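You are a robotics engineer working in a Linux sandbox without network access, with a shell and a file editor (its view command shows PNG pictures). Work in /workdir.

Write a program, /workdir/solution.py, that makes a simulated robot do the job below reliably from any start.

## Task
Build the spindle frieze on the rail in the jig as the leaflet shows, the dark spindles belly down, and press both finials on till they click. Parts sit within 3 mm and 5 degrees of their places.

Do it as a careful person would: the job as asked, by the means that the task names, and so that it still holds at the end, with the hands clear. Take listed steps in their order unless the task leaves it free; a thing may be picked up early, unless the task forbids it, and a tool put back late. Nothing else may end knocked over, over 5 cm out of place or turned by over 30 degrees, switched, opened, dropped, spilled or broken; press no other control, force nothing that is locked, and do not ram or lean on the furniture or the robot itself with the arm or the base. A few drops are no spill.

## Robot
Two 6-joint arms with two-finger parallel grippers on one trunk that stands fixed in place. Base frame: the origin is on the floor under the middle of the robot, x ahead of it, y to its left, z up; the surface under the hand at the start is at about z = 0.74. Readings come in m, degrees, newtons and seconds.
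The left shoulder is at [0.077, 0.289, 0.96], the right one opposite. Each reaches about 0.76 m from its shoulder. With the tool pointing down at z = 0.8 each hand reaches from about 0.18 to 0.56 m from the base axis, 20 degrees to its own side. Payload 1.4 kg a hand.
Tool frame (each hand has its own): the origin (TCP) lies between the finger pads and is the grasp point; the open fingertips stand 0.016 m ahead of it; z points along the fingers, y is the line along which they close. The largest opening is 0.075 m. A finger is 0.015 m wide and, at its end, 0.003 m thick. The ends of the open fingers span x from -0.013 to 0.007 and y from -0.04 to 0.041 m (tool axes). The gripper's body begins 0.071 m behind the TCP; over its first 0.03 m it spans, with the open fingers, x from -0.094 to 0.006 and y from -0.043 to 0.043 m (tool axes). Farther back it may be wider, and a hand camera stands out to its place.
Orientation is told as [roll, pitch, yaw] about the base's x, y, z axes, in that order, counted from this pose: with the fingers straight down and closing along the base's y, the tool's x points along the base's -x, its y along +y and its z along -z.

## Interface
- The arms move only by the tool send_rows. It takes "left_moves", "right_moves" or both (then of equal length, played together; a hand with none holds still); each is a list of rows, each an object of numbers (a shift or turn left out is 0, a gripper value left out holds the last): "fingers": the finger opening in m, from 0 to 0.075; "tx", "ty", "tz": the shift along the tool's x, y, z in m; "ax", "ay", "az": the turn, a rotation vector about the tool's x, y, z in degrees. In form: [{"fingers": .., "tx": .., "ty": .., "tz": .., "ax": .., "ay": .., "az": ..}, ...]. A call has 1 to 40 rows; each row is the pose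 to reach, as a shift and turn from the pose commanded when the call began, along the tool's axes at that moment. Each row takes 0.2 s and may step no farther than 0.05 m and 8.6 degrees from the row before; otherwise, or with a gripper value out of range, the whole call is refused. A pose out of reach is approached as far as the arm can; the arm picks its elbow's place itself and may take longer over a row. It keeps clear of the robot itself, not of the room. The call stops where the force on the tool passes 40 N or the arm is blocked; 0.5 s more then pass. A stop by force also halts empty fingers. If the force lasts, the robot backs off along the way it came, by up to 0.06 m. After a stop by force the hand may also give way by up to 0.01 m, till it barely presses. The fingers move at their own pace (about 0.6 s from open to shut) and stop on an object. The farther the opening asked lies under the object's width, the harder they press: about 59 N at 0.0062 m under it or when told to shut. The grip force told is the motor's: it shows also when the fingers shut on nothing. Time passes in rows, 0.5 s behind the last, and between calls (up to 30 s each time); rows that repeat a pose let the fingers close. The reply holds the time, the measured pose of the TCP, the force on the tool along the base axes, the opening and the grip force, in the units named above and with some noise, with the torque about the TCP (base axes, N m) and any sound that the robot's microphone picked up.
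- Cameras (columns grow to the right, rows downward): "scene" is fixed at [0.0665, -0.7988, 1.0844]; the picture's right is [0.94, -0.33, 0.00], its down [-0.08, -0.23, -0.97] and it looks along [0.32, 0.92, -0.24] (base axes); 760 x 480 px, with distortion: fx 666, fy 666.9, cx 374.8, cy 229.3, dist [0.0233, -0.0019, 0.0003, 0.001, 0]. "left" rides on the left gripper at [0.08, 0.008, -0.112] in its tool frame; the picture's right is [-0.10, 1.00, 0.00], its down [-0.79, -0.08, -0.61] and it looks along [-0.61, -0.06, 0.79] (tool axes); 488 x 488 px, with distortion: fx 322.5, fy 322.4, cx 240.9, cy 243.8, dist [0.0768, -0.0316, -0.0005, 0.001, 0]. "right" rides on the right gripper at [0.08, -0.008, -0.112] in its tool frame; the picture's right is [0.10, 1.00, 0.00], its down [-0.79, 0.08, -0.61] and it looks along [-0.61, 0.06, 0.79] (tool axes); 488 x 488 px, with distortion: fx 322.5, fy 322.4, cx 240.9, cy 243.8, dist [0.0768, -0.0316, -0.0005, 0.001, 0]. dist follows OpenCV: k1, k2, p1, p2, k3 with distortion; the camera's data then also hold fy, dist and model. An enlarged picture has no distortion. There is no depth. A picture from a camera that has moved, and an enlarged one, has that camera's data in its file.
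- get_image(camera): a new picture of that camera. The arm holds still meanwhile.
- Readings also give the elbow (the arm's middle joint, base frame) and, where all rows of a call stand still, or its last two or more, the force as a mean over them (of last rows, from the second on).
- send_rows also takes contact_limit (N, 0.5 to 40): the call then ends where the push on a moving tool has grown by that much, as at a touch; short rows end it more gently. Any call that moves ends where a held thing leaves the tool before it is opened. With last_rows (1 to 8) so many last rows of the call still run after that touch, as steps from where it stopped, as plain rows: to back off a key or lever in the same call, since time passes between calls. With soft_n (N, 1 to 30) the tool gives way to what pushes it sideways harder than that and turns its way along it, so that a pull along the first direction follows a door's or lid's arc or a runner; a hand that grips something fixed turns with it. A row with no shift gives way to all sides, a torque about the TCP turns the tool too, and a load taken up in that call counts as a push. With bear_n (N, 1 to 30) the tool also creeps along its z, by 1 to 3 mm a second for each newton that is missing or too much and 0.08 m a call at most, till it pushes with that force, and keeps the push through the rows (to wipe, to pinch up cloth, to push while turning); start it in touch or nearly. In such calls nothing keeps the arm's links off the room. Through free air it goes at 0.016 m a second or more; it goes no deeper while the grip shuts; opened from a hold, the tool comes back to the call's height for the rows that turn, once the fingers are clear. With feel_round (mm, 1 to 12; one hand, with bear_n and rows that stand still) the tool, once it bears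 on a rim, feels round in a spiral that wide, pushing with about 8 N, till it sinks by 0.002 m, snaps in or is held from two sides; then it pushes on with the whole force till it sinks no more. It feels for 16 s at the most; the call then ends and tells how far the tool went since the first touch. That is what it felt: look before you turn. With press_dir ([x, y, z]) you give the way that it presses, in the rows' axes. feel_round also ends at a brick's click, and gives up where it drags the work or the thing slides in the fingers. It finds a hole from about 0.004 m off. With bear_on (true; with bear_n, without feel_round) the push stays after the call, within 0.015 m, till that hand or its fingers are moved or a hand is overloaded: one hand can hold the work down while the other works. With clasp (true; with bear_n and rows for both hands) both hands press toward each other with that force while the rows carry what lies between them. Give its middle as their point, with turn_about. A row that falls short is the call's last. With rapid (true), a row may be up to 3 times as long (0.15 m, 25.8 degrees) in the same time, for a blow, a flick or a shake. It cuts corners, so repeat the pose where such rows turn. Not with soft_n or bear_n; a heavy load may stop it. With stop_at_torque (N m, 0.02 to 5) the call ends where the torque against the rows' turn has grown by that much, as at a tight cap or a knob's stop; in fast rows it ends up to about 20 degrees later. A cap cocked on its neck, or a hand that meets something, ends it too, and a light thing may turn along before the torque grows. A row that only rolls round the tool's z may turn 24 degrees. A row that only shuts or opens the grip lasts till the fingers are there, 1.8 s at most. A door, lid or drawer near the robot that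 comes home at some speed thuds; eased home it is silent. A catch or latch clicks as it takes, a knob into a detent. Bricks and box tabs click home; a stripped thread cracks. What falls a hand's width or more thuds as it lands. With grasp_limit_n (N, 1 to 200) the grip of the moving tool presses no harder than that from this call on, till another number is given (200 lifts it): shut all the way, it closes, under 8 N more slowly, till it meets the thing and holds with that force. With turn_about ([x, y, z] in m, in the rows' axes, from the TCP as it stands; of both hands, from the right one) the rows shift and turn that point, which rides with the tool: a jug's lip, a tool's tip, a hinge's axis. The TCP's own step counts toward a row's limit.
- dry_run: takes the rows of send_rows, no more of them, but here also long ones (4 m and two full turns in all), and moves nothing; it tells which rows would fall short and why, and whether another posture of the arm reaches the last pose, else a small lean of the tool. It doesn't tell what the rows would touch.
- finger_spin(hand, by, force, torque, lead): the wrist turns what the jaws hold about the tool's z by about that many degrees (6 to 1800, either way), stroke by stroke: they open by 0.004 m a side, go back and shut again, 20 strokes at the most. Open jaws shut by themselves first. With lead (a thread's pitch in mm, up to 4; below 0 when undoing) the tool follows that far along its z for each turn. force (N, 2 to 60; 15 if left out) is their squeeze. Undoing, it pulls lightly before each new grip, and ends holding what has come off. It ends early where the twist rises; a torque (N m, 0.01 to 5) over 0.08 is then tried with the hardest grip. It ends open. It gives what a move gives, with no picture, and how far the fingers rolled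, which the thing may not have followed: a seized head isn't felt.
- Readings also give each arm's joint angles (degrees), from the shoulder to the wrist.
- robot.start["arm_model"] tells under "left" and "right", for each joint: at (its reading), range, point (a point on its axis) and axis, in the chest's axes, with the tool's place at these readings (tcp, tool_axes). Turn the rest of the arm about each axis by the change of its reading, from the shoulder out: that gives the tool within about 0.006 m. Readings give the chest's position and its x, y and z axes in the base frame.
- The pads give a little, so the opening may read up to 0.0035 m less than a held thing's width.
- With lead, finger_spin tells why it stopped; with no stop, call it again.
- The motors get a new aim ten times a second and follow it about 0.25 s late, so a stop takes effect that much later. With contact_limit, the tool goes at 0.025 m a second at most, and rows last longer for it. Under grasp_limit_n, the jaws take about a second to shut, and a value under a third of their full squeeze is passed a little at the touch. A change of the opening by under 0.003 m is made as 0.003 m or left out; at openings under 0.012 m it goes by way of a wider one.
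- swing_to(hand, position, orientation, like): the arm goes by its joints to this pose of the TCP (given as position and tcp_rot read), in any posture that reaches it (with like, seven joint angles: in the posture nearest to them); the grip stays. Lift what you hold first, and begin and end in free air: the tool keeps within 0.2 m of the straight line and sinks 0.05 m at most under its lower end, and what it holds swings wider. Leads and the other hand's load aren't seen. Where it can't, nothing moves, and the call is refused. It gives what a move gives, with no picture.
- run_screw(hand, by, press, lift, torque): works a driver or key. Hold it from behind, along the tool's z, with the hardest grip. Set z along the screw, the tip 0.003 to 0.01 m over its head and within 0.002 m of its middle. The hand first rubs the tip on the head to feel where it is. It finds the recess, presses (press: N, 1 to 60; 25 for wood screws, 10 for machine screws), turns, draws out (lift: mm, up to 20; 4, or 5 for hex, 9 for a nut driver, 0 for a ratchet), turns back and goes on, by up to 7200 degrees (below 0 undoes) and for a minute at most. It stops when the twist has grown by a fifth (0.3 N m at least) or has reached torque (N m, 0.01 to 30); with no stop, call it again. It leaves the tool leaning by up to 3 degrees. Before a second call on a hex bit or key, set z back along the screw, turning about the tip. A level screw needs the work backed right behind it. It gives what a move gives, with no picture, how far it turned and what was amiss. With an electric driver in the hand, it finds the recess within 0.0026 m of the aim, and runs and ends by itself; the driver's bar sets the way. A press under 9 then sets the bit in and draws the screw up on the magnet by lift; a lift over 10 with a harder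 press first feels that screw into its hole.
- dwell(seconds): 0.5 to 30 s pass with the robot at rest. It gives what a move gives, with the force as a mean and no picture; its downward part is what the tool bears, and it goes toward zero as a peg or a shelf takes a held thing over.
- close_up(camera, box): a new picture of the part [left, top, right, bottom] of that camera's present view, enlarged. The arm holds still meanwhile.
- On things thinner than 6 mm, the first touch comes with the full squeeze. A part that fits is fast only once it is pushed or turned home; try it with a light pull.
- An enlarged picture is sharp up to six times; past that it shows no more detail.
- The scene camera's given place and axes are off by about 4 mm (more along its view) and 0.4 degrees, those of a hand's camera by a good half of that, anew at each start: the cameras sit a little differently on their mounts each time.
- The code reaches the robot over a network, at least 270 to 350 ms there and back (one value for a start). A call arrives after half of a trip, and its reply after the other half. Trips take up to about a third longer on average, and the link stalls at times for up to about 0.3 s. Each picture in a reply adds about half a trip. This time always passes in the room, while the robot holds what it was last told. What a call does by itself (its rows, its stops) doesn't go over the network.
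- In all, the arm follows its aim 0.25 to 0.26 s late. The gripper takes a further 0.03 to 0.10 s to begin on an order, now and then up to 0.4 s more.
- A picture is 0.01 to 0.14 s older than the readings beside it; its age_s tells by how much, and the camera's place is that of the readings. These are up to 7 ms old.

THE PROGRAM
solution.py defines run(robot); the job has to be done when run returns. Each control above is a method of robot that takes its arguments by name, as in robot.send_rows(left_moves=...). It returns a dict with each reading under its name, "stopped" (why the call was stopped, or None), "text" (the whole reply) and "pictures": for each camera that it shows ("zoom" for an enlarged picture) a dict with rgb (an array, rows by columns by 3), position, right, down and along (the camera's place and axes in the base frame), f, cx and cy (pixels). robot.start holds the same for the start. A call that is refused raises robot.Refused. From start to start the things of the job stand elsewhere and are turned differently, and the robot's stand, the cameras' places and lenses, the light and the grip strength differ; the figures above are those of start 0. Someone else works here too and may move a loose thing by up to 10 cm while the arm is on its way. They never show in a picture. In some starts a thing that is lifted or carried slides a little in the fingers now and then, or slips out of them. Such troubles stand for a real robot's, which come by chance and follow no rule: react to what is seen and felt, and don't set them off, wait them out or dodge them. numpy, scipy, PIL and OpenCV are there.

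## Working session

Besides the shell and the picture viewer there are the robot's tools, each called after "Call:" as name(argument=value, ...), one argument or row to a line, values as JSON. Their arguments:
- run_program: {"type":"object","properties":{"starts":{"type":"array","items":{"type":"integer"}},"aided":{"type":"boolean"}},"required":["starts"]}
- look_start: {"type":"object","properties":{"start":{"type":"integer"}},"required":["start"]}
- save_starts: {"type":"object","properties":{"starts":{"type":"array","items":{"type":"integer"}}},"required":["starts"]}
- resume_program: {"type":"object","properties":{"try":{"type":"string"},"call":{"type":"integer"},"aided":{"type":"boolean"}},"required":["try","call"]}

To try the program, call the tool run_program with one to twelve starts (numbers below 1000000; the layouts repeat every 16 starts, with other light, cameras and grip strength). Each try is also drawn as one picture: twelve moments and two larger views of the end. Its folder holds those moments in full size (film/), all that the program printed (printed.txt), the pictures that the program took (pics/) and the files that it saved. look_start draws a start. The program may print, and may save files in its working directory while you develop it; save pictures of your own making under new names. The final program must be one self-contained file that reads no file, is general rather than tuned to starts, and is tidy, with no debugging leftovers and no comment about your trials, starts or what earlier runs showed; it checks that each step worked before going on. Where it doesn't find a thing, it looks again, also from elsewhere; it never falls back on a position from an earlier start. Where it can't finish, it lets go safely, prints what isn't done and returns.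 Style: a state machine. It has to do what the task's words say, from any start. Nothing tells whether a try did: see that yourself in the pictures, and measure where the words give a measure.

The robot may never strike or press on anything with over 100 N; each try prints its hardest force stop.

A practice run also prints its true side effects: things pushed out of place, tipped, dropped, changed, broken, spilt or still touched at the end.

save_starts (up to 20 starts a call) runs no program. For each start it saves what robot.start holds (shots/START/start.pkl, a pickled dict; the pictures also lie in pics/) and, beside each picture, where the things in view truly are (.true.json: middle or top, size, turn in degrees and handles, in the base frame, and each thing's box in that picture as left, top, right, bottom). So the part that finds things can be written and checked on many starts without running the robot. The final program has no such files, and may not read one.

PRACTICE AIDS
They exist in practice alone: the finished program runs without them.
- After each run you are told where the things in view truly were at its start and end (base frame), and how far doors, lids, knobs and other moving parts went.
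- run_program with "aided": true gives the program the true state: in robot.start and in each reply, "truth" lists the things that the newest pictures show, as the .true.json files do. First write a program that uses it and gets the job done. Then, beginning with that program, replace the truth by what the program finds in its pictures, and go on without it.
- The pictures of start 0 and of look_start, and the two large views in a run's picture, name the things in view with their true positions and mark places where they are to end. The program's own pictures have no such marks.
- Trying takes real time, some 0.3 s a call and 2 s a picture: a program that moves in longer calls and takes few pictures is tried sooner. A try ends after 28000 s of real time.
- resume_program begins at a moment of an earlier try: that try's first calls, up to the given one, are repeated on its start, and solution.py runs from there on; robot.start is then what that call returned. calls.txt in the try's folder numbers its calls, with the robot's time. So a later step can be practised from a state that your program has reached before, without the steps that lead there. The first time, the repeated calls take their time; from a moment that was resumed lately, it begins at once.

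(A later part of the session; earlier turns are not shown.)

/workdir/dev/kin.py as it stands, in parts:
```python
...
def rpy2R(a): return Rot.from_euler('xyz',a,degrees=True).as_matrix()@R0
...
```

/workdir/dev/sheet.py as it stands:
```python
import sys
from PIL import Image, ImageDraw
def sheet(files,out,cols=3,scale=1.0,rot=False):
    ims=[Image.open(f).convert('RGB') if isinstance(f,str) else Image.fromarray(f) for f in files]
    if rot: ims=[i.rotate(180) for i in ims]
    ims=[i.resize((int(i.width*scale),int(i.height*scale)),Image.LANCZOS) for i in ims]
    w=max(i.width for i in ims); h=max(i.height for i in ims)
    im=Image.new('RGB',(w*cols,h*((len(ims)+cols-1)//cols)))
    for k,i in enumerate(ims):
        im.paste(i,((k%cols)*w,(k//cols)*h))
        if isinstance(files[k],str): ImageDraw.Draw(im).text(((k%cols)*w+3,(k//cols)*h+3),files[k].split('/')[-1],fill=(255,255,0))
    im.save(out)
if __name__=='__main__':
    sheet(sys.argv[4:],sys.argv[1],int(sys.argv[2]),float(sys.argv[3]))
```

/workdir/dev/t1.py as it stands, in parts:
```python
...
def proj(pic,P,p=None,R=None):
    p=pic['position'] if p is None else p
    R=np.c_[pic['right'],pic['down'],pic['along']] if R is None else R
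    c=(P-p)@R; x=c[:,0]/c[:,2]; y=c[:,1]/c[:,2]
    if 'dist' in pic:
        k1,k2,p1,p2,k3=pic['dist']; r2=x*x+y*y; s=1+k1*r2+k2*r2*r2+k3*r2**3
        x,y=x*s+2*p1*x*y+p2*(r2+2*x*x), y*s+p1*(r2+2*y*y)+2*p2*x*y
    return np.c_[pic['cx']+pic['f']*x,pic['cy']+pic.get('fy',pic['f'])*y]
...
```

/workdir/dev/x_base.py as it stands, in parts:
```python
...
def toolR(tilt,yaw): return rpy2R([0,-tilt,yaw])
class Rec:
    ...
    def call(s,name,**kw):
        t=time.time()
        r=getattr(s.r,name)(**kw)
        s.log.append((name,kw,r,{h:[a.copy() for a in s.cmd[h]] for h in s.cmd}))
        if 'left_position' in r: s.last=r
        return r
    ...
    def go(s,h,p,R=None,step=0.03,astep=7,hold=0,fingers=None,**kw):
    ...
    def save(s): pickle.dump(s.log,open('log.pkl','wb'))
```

View /workdir/pics/a.png

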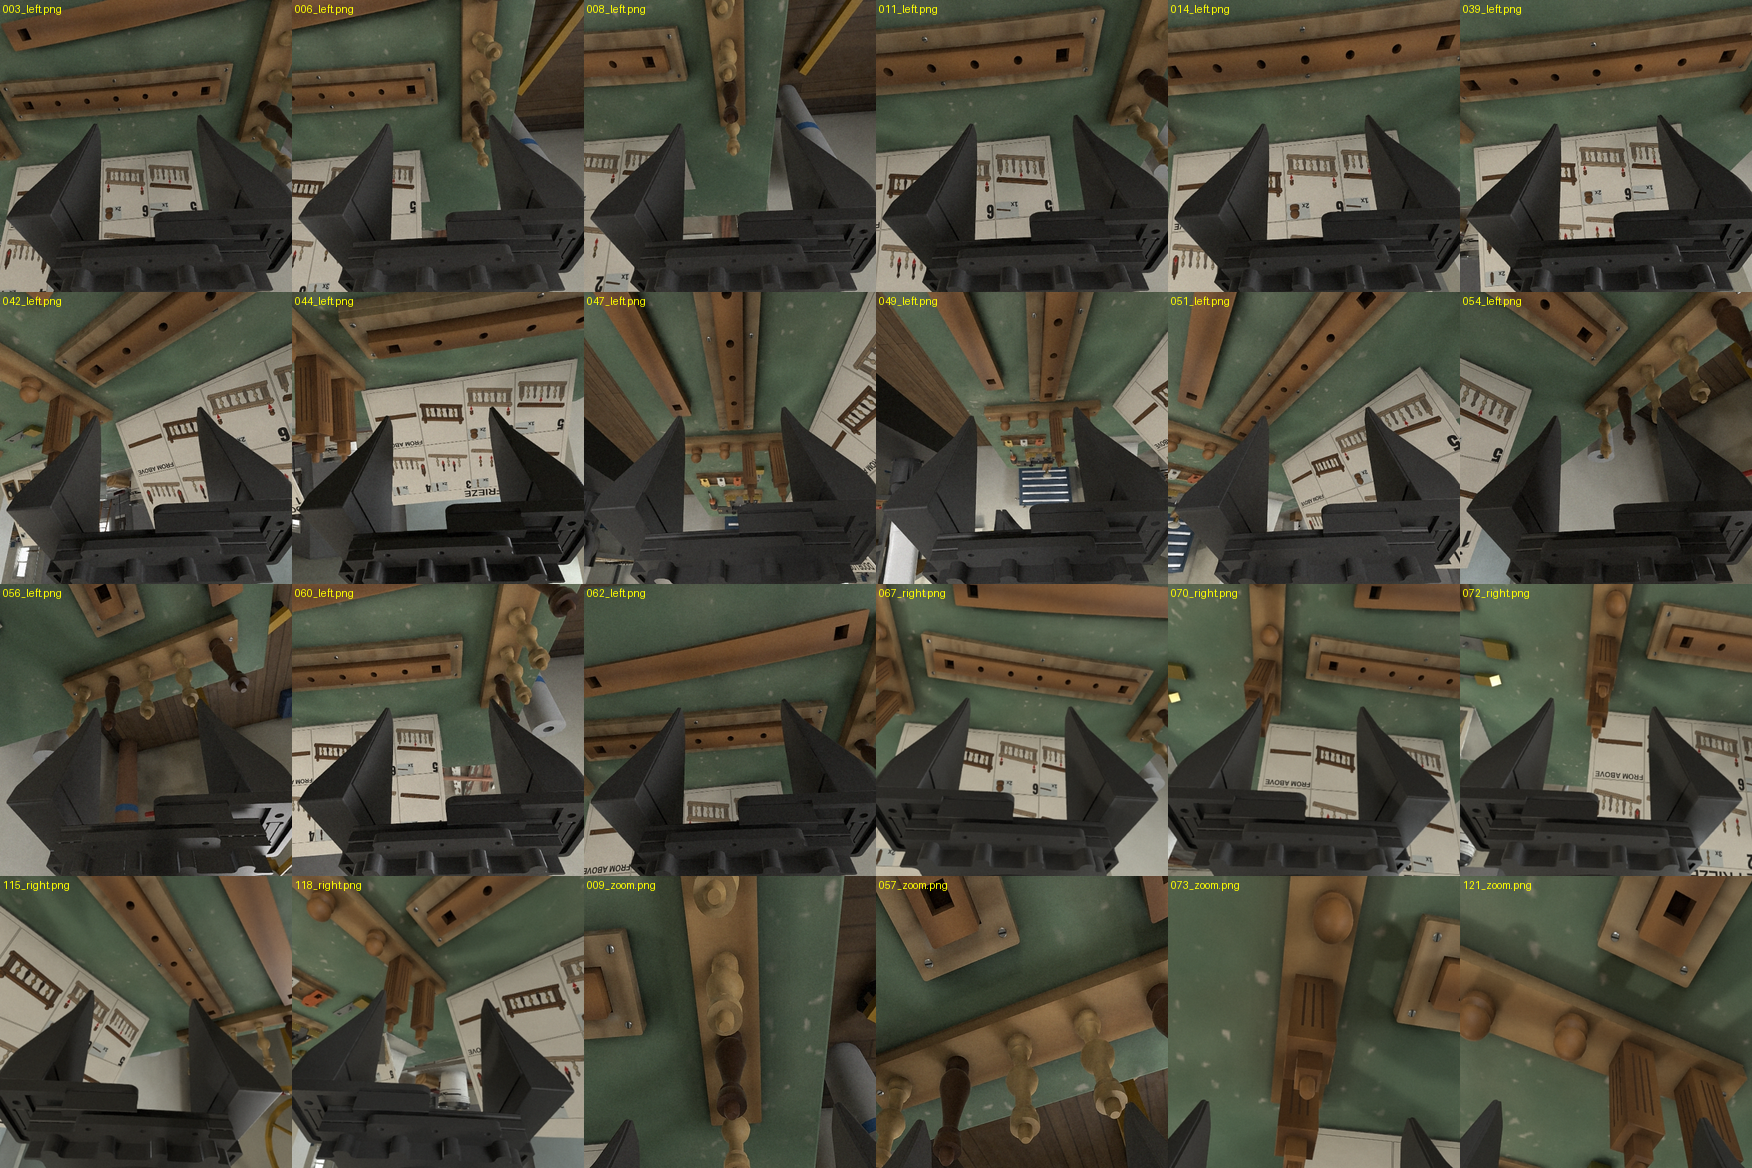

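```bash
cd /workdir; python3 -c "
import pickle
log=pickle.load(open('runs/005_start7/log.pkl','rb'))
for i,(n,kw,r,c) in enumerate(log):
    if n=='send_rows' and (i<3 or 50<i<58): print(i,list(kw),len(list(kw.values())[0]),r['t'],r['left_position'],r['right_position'],r['right_tcp_rot'],c['right'][0],[k for k in r if not k.startswith(('left_','right_','chest'))])
print(log[56][2]['text'])
print(log[57][2]['text'])
"
```

```text
1 ['right_moves'] 12 3.1 [0.2944, 0.1566, 0.9733] [0.281, -0.421, 1.0014] [-0.1, 0.1, 0.0] [ 0.28 -0.42  1.  ] ['stopped', 'text', 't', "right joints allow a turn about the tool's z of", 'truth', 'pictures']
2 ['left_moves'] 3 4.6 [0.3512, 0.0946, 0.9895] [0.2812, -0.4209, 1.0014] [-0.1, 0.0, 0.0] [ 0.28 -0.42  1.  ] ['stopped', 'text', 't', "left joints allow a turn about the tool's z of", 'truth', 'pictures']
52 ['left_moves'] 4 59.6 [0.2884, 0.0959, 0.8993] [0.2812, -0.4201, 1.0017] [-0.1, 0.0, 0.0] [ 0.28 -0.42  1.  ] ['stopped', 'text', 't', "left joints allow a turn about the tool's z of", 'truth', 'pictures']
54 ['left_moves'] 4 61.8 [0.3103, 0.1469, 0.988] [0.2812, -0.4201, 1.0017] [-0.1, 0.0, 0.0] [ 0.28 -0.42  1.  ] ['stopped', 'text', 't', "left joints allow a turn about the tool's z of", 'truth', 'pictures']
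55 ['left_moves'] 10 64.7 [0.2802, 0.4232, 0.9985] [0.2813, -0.4201, 1.0017] [-0.1, 0.0, 0.0] [ 0.28 -0.42  1.  ] ['stopped', 'text', 't', "left joints allow a turn about the tool's z of", 'truth', 'pictures']
56 ['right_moves'] 15 68.3 [0.2801, 0.4232, 0.9986] [0.3425, -0.0412, 0.9902] [0.3, 0.0, 0.1] [ 0.35  -0.005  0.99 ] ['stopped', 'text', 't', 'right hand out of reach, approached as far as the arm can', "right joints allow a turn about the tool's z of", 'truth', 'pictures']
t: 68.3
left_position: [0.2801, 0.4232, 0.9986]
left_tcp_rot: [0.2, 0.1, 0.0]
left_force: [-1.1, -0.3, -0.2]
left_wrist_torque: [-0.01, -0.03, 0.03]
left_grip_width: 0.0749
left_grip_force: 0.1
left_joint angles: [-24.9, 4.3, 0.0, 95.9, 79.8, 90.2, -24.9]
left_elbow: [0.0962, 0.317, 1.223]
right_position: [0.3425, -0.0412, 0.9902]
right_tcp_rot: [0.3, 0.0, 0.1]
right_force: [-3.4, -2.6, -1.9]
right_wrist_torque: [0.07, 0.0, 0.03]
right_grip_width: 0.0749
right_grip_force: 0.0
right_joint angles: [38.3, 34.4, 0.0, 57.3, 88.1, 89.7, 38.2]
right_elbow: [0.1929, -0.1949, 1.1782]
right hand out of reach, approached as far as the arm can: row 14 (row 14: joint 4 at its end (1 is at the shoulder); short by 0.01 m and 0.0 degrees)
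right joints allow a turn about the tool's z of: [80.0, -10.0]
chest position: [0.0, -0.0002, 0.9602]
chest axes: [[1.0, 0.0, 0.0], [0.0, 1.0, 0.0], [0.0, 0.0, 1.0]]
taken
```

```bash
cd /workdir; cat > dev/t3.py <<'EOF'
import json,numpy as np
def bp(f,uv,z,off=(0,0)):
    c=json.load(open(f)); p=np.array(c['position'])
    d=np.array(c['along'])+np.array(c['right'])*(uv[0]-off[0]-c['cx'])/c['f']+np.array(c['down'])*(uv[1]-off[1]-c['cy'])/c['f']
    return p+d*(z-p[2])/d[2]
f='runs/003_start0/pics/006_zoom.json'; o=(760,960)
ref=(bp(f,(1310,1174),.774,o)+bp(f,(1411,1160),.774,o))/2-np.array([0,-.18,.774])
print(ref)
for n,uv,z in [('rail',(1310,1174),.774),('rail',(1411,1160),.774),('railb',(1311,1223),.76),('jig',(1279,1262),.76),('jig',(1508,1228),.76),('jigb',(1279,1330),.74),('m',(1289,1129),.774),('m',(1336,1123),.774),('m',(1359,1143),.774),('m',(1311,1150),.774),('h',(1246,1070),.774),('h',(1176,1011),.774),('hl',(1228,1070),.774),('hr',(1264,1070),.774),('scr',(1290,1243),.76),('scr',(1464,1216),.76),('scr',(1039,1005),.76),('rackR',(940,1420),.76)]:
    print(n,((bp(f,uv,z,o)-ref)*1e3).round(1))
f='runs/003_start0/pics/002_zoom.json'; o=(760,0)
for n,uv,z in [('rackR',(1341,425),.76),('rackR',(1266,378),.76),('post',(1021,466),.76),('post',(1093,451),.76),('post',(973,426),.76)]: print(n,((bp(f,uv,z,o)-ref)*1e3).round(1))
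f='runs/003_start0/pics/005_zoom.json'; o=(0,960)
for n,uv,z in [('rackL',(3,1345),.76),('rackL',(15,1373),.76),('sp',(96,1352),.76),('sp',(671,1300),.76)]: print(n,((bp(f,uv,z,o)-ref)*1e3).round(1))
f='runs/003_start8/pics/003_zoom.json'; o=(0,480)
ref=bp(f,(488,912),.76,o)-np.array([-.12,.27,.76])
for n,uv,z in [('rackL',(604,891),.76),('sp',(107,756),.76),('scr',(542,927),.76)]: print(n,((bp(f,uv,z,o)-ref)*1e3).round(1))
f='runs/003_start8/pics/002_zoom.json'; o=(760,0)
for n,uv,z in [('rackL',(925,348),.76),('sp',(1047,342),.76),('scr',(1001,316),.76)]: print(n,((bp(f,uv,z,o)-ref)*1e3).round(1))
EOF
python3 dev/t3.py
cat dev/x_base.py > solution.py; cat >> solution.py <<'EOF'
def run(robot):
    m=Rec(robot)
    X,Y,_=[t for t in robot.start['truth'] if t['name']=='bottom rail'][0]['centre']
    def zoom(cam,P,size,pic=None):
        pic=pic or m.call('get_image',camera=cam)['pictures'][cam]
        d=np.array(P)-pic['position']; z=d@pic['along']
        u=np.array([pic['cx']+pic['f']*(d@pic['right'])/z, pic['cy']+pic['f']*(d@pic['down'])/z]); r=pic['f']*size/z/2
        m.call('close_up',camera=cam,box=[int(u[0]-r),int(u[1]-r),int(u[0]+r),int(u[1]+r)])
    try:
        sc=robot.start['pictures']['scene']
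        if sc['position'][1]>0:
            for dx in(-.12,-.065):
                for z in(.785,.845): zoom('scene',[X+dx,Y+.27,z],0.07,sc)
        else:
            for z in(.79,.87): zoom('scene',[X+.025,Y-.27,z],0.08,sc)
            zoom('scene',[.309,-.281,.778],0.07,sc); zoom('scene',[.31,-.14,.75],0.08,sc); zoom('scene',[.41,-.16,.77],0.08,sc); zoom('scene',[.28,-.28,.76],0.1,sc)
    finally:
        m.save()
EOF
```

```text
[ 0.40463769 -0.01056009  0.        ]
rail [ -15.4 -179.5  774. ]
rail [  15.4 -180.5  774. ]
railb [ -15.4 -181.   760. ]
jig [ -34.4 -199.5  760. ]
jig [  34.4 -201.8  760. ]
jigb [ -33.8 -199.7  740. ]
m [  -7. -150.  774.]
m [   7.7 -150.6  774. ]
m [   7.2 -165.4  774. ]
m [  -7.8 -165.2  774. ]
h [ 6.000e-01 -1.059e+02  7.740e+02]
h [  1.  -53.7 774. ]
hl [  -4.5 -104.1  774. ]
hr [   5.7 -107.7  774. ]
scr [ -26.5 -190.2  760. ]
scr [  26.8 -191.2  760. ]
scr [-2.5e+01 -1.0e-01  7.6e+02]
rackR [-147.6 -247.5  760. ]
rackR [ 126.  -295.6  760. ]
rackR [ 125.5 -259.5  760. ]
post [  11.8 -284.   760. ]
post [  38.9 -283.3  760. ]
post [  11.7 -256.   760. ]
rackL [-144.6  294.   760. ]
rackL [-147.1  258.9  760. ]
sp [-115.1  274.4  760. ]
sp [103.2 269.2 760. ]
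rackL [-147.8  243.6  760. ]
sp [ 47.8 269.9 760. ]
scr [-139.4  267.3  760. ]
rackL [134.7 291.6 760. ]
sp [102.8 270.6 760. ]
scr [126.7 267.9 760. ]
```

Call:
run_program(
  starts=[0,7],
  aided=true,
)

```text
start 0: the program ran to its end; ended at 3 s after 6 calls; force stops 0; side effects: none; picture: runs/006_start0/film.png
truly, at the start (base frame, m): top rail middle [0.291, 0.031, 0.751], turned 96.0 degrees; ball spindle middle [0.345, 0.265, 0.81], turned -90.0 degrees; vase spindle middle [0.29, 0.265, 0.81], turned -90.0 degrees; ball spindle middle [0.4, 0.265, 0.81], turned -90.0 degrees; vase spindle middle [0.455, 0.265, 0.81], turned -90.0 degrees; ball spindle middle [0.51, 0.265, 0.81], turned -90.0 degrees; end post middle [0.435, -0.275, 0.82], turned -90.0 degrees; end post middle [0.5, -0.275, 0.82], turned -90.0 degrees; acorn finial middle [0.309, -0.281, 0.778], turned -87.0 degrees; acorn finial middle [0.38, -0.269, 0.778], turned -103.0 degrees; bottom rail middle [0.41, -0.005, 0.763], turned -90.0 degrees; leaflet middle [0.666, -0.064, 0.873], turned -88.0 degrees
truly, at the end (base frame, m): top rail middle [0.291, 0.031, 0.751], turned 96.0 degrees; ball spindle middle [0.345, 0.265, 0.81], turned -90.0 degrees; vase spindle middle [0.29, 0.265, 0.81], turned -90.0 degrees; ball spindle middle [0.4, 0.265, 0.81], turned -90.0 degrees; vase spindle middle [0.455, 0.265, 0.81], turned -90.0 degrees; ball spindle middle [0.51, 0.265, 0.81], turned -90.0 degrees; end post middle [0.435, -0.275, 0.82], turned -90.0 degrees; end post middle [0.5, -0.275, 0.82], turned -90.0 degrees; acorn finial middle [0.309, -0.281, 0.778], turned -87.0 degrees; acorn finial middle [0.38, -0.269, 0.778], turned -103.0 degrees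; bottom rail middle [0.41, -0.005, 0.763], turned -90.0 degrees; leaflet middle [0.666, -0.064, 0.873], turned -88.0 degrees

start 7: the program ran to its end; ended at 2 s after 4 calls; force stops 0; side effects: none; picture: runs/006_start7/film.png
truly, at the start (base frame, m): top rail middle [0.295, 0.025, 0.751], turned 80.0 degrees; ball spindle middle [0.345, 0.315, 0.81], turned -90.0 degrees; vase spindle middle [0.29, 0.315, 0.81], turned -90.0 degrees; ball spindle middle [0.4, 0.315, 0.81], turned -90.0 degrees; vase spindle middle [0.455, 0.315, 0.81], turned -90.0 degrees; ball spindle middle [0.51, 0.315, 0.81], turned -90.0 degrees; end post middle [0.435, -0.225, 0.82], turned -90.0 degrees; end post middle [0.5, -0.225, 0.82], turned -90.0 degrees; acorn finial middle [0.314, -0.236, 0.778], turned -89.0 degrees; acorn finial middle [0.372, -0.219, 0.778], turned -89.0 degrees; bottom rail middle [0.41, 0.045, 0.763], turned -90.0 degrees
truly, at the end (base frame, m): top rail middle [0.295, 0.025, 0.751], turned 80.0 degrees; ball spindle middle [0.345, 0.315, 0.81], turned -90.0 degrees; vase spindle middle [0.29, 0.315, 0.81], turned -90.0 degrees; ball spindle middle [0.4, 0.315, 0.81], turned -90.0 degrees; vase spindle middle [0.455, 0.315, 0.81], turned -90.0 degrees; ball spindle middle [0.51, 0.315, 0.81], turned -90.0 degrees; end post middle [0.435, -0.225, 0.82], turned -90.0 degrees; end post middle [0.5, -0.225, 0.82], turned -90.0 degrees; acorn finial middle [0.314, -0.236, 0.778], turned -89.0 degrees; acorn finial middle [0.372, -0.219, 0.778], turned -89.0 degrees; bottom rail middle [0.41, 0.045, 0.763], turned -90.0 degrees
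```

```bash
cd /workdir; cat > dev/t4.py <<'EOF'
import json,numpy as np,cv2,pickle
from t1 import proj
from sheet import sheet
def rect(pic,P,zr,half=20,s=9,gain=1.6):
    d=np.array(P[:2])-pic['position'][:2]; d/=np.linalg.norm(d); u=np.array([d[1],-d[0],0])
    a,z=np.meshgrid(np.arange(-half*s,half*s)/s*1e-3,np.arange(zr[1]*s,zr[0]*s,-1)/s*1e-3)
    W=np.array([P[0],P[1],0])+a[...,None]*u+z[...,None]*np.array([0,0,1])
    uv=proj(pic,W.reshape(-1,3)).reshape(*a.shape,2).astype(np.float32)
    im=np.clip(cv2.remap(pic['rgb'],uv[...,0],uv[...,1],cv2.INTER_CUBIC)*gain,0,255).astype(np.uint8)
    for zz in range(zr[0],zr[1]+1):
        y=(zr[1]-zz)*s
        if zz%5==0:
            for k in range(-half,half+1,5): cv2.circle(im,((k+half)*s,y),1,(0,255,255),-1)
            cv2.putText(im,str(zz),(0,y+4),0,0.4,(255,255,0))
    return im
L=pickle.load(open('runs/006_start7/log.pkl','rb')); Z=[r['pictures']['zoom'] for n,k,r,c in L if n=='close_up']
ims=[rect(Z[0],[.29,.315],(745,820)),rect(Z[1],[.29,.315],(805,880)),rect(Z[2],[.345,.315],(745,820)),rect(Z[3],[.345,.315],(805,880))]
L=pickle.load(open('runs/006_start0/log.pkl','rb')); Z=[r['pictures']['zoom'] for n,k,r,c in L if n=='close_up']
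ims+=[rect(Z[1],[.435,-.275],(835,910)),rect(Z[2],[.309,-.281],(740,815)),Z[3]['rgb'][:,200:560]*2,Z[4]['rgb'][:,200:560]]
sheet(ims,'pics/a.png',4)
EOF
python3 dev/t4.py
```

```text
(no output)
```

View /workdir/pics/a.png

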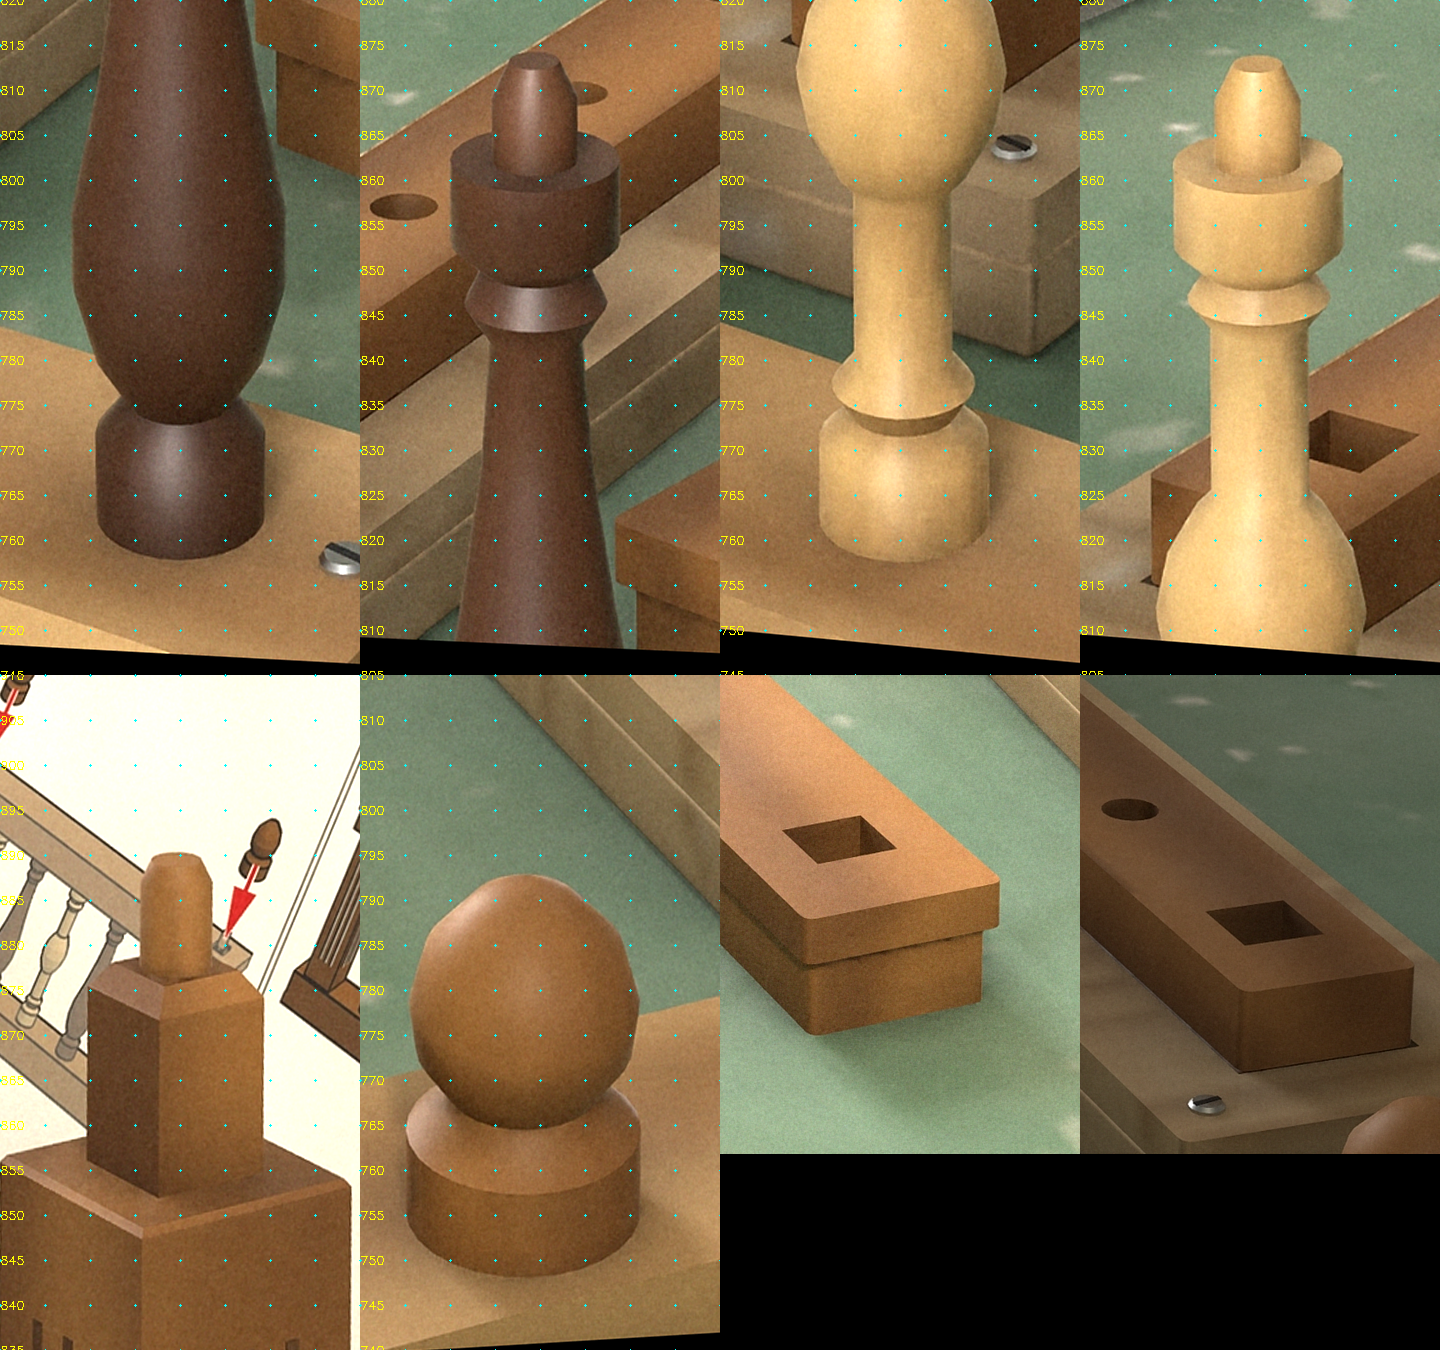

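```bash
cd /workdir; cat dev/x_base.py > solution.py; cat >> solution.py <<'EOF'
def run(robot):
    m=Rec(robot)
    def zoom(cam,P,size,pic=None):
        pic=pic or m.call('get_image',camera=cam)['pictures'][cam]
        d=np.array(P)-pic['position']; z=d@pic['along']
        u=np.array([pic['cx']+pic['f']*(d@pic['right'])/z, pic['cy']+pic['f']*(d@pic['down'])/z]); r=pic['f']*size/z/2
        m.call('close_up',camera=cam,box=[int(u[0]-r),int(u[1]-r),int(u[0]+r),int(u[1]+r)])
    try:
        sc=robot.start['pictures']['scene']
        m.go('left',[0.28,0.42,1.05])
        p=np.array([0.38,-0.1,0.93])
        for yaw,w in((-24,0.075),(66,0.075),(66,0.02),(-24,0.02)):
            m.go('right',p,toolR(0,yaw),fingers=w,hold=3)
            zoom('scene',p+[0,0,.06],0.19,sc)
            m.call('get_image',camera='right')
        m.go('right',p,toolR(0,0))
        for w in(0.0,0.03,0.045):
            m.go('right',p,fingers=w,hold=4); m.call('get_image',camera='right'); print(m.last['right_grip_width'],m.last['right_grip_force'])
    finally:
        m.save()
EOF
```

```text
(no output)
```

Call:
run_program(
  starts=[0],
)

```text
start 0: the program ran to its end; ended at 28 s after 20 calls; force stops 0; side effects: none; picture: runs/007_start0/film.png
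truly, at the start (base frame, m): top rail middle [0.291, 0.031, 0.751], turned 96.0 degrees; ball spindle middle [0.345, 0.265, 0.81], turned -90.0 degrees; vase spindle middle [0.29, 0.265, 0.81], turned -90.0 degrees; ball spindle middle [0.4, 0.265, 0.81], turned -90.0 degrees; vase spindle middle [0.455, 0.265, 0.81], turned -90.0 degrees; ball spindle middle [0.51, 0.265, 0.81], turned -90.0 degrees; end post middle [0.435, -0.275, 0.82], turned -90.0 degrees; end post middle [0.5, -0.275, 0.82], turned -90.0 degrees; acorn finial middle [0.309, -0.281, 0.778], turned -87.0 degrees; acorn finial middle [0.38, -0.269, 0.778], turned -103.0 degrees; bottom rail middle [0.41, -0.005, 0.763], turned -90.0 degrees; leaflet middle [0.666, -0.064, 0.873], turned -88.0 degrees
truly, at the end (base frame, m): top rail middle [0.291, 0.031, 0.751], turned 96.0 degrees; ball spindle middle [0.345, 0.265, 0.81], turned -90.0 degrees; vase spindle middle [0.29, 0.265, 0.81], turned -90.0 degrees; ball spindle middle [0.4, 0.265, 0.81], turned -90.0 degrees; vase spindle middle [0.455, 0.265, 0.81], turned -90.0 degrees; ball spindle middle [0.51, 0.265, 0.81], turned -90.0 degrees; end post middle [0.435, -0.275, 0.82], turned -90.0 degrees; end post middle [0.5, -0.275, 0.82], turned -90.0 degrees; acorn finial middle [0.309, -0.281, 0.778], turned -87.0 degrees; acorn finial middle [0.38, -0.269, 0.778], turned -103.0 degrees; bottom rail middle [0.41, -0.005, 0.763], turned -90.0 degrees; leaflet middle [0.666, -0.064, 0.873], turned -88.0 degrees; lift crank wheel middle [0.28, 0.71, 1.017], turned to -0.0 degrees (shut 0.0, open 2880.0)
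truly, parts that move: lift crank wheel turns from 0 (shut) to 2880 (open) degrees: -0 at the start, -0 to -0 on the way, -0 at the end
left t 2.7 cmd [0.28 0.42 1.05] err mm [  7.5 -54.7 -16.1] None
0.0 45.1
0.0301 0.0
0.045 0.1
```

```bash
cd /workdir; cat > dev/t5.py <<'EOF'
import numpy as np,cv2,pickle
from t1 import proj
from kin import *
from sheet import sheet
L=pickle.load(open('runs/007_start0/log.pkl','rb')); ims=[]
k=0
for n,kw,r,c in L:
    if 'right_position' in r: last=r
    if n=='close_up' and k<3:
        p=np.array(last['right_position']); R=rpy2R(last['right_tcp_rot']); s=3
        a,z=np.meshgrid(np.arange(-110*s,110*s)/s*1e-3,np.arange(-150*s,30*s)/s*1e-3)
        W=p+a[...,None]*R[:,0 if k==0 else 1]+z[...,None]*R[:,2]
        pic=r['pictures']['zoom']; uv=proj(pic,W.reshape(-1,3)).reshape(*a.shape,2).astype(np.float32)
        im=np.clip(cv2.remap(pic['rgb'],uv[...,0],uv[...,1],cv2.INTER_CUBIC)*2.2,0,255).astype(np.uint8)
        for zz in range(-140,30,10):
            cv2.putText(im,str(zz),(0,(zz+150)*s+4),0,0.35,(255,255,0))
            for aa in range(-100,101,10): cv2.circle(im,((aa+110)*s,(zz+150)*s),1,(255,0,0) if aa==0 or zz==0 else (0,255,255),-1)
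        ims.append(im); k+=1
ims+=[r['pictures']['right']['rgb'] for n,kw,r,c in L if n=='get_image'][-5:-4]
sheet(ims,'pics/a.png',2)
EOF
python3 dev/t5.py
```

```text
(no output)
```

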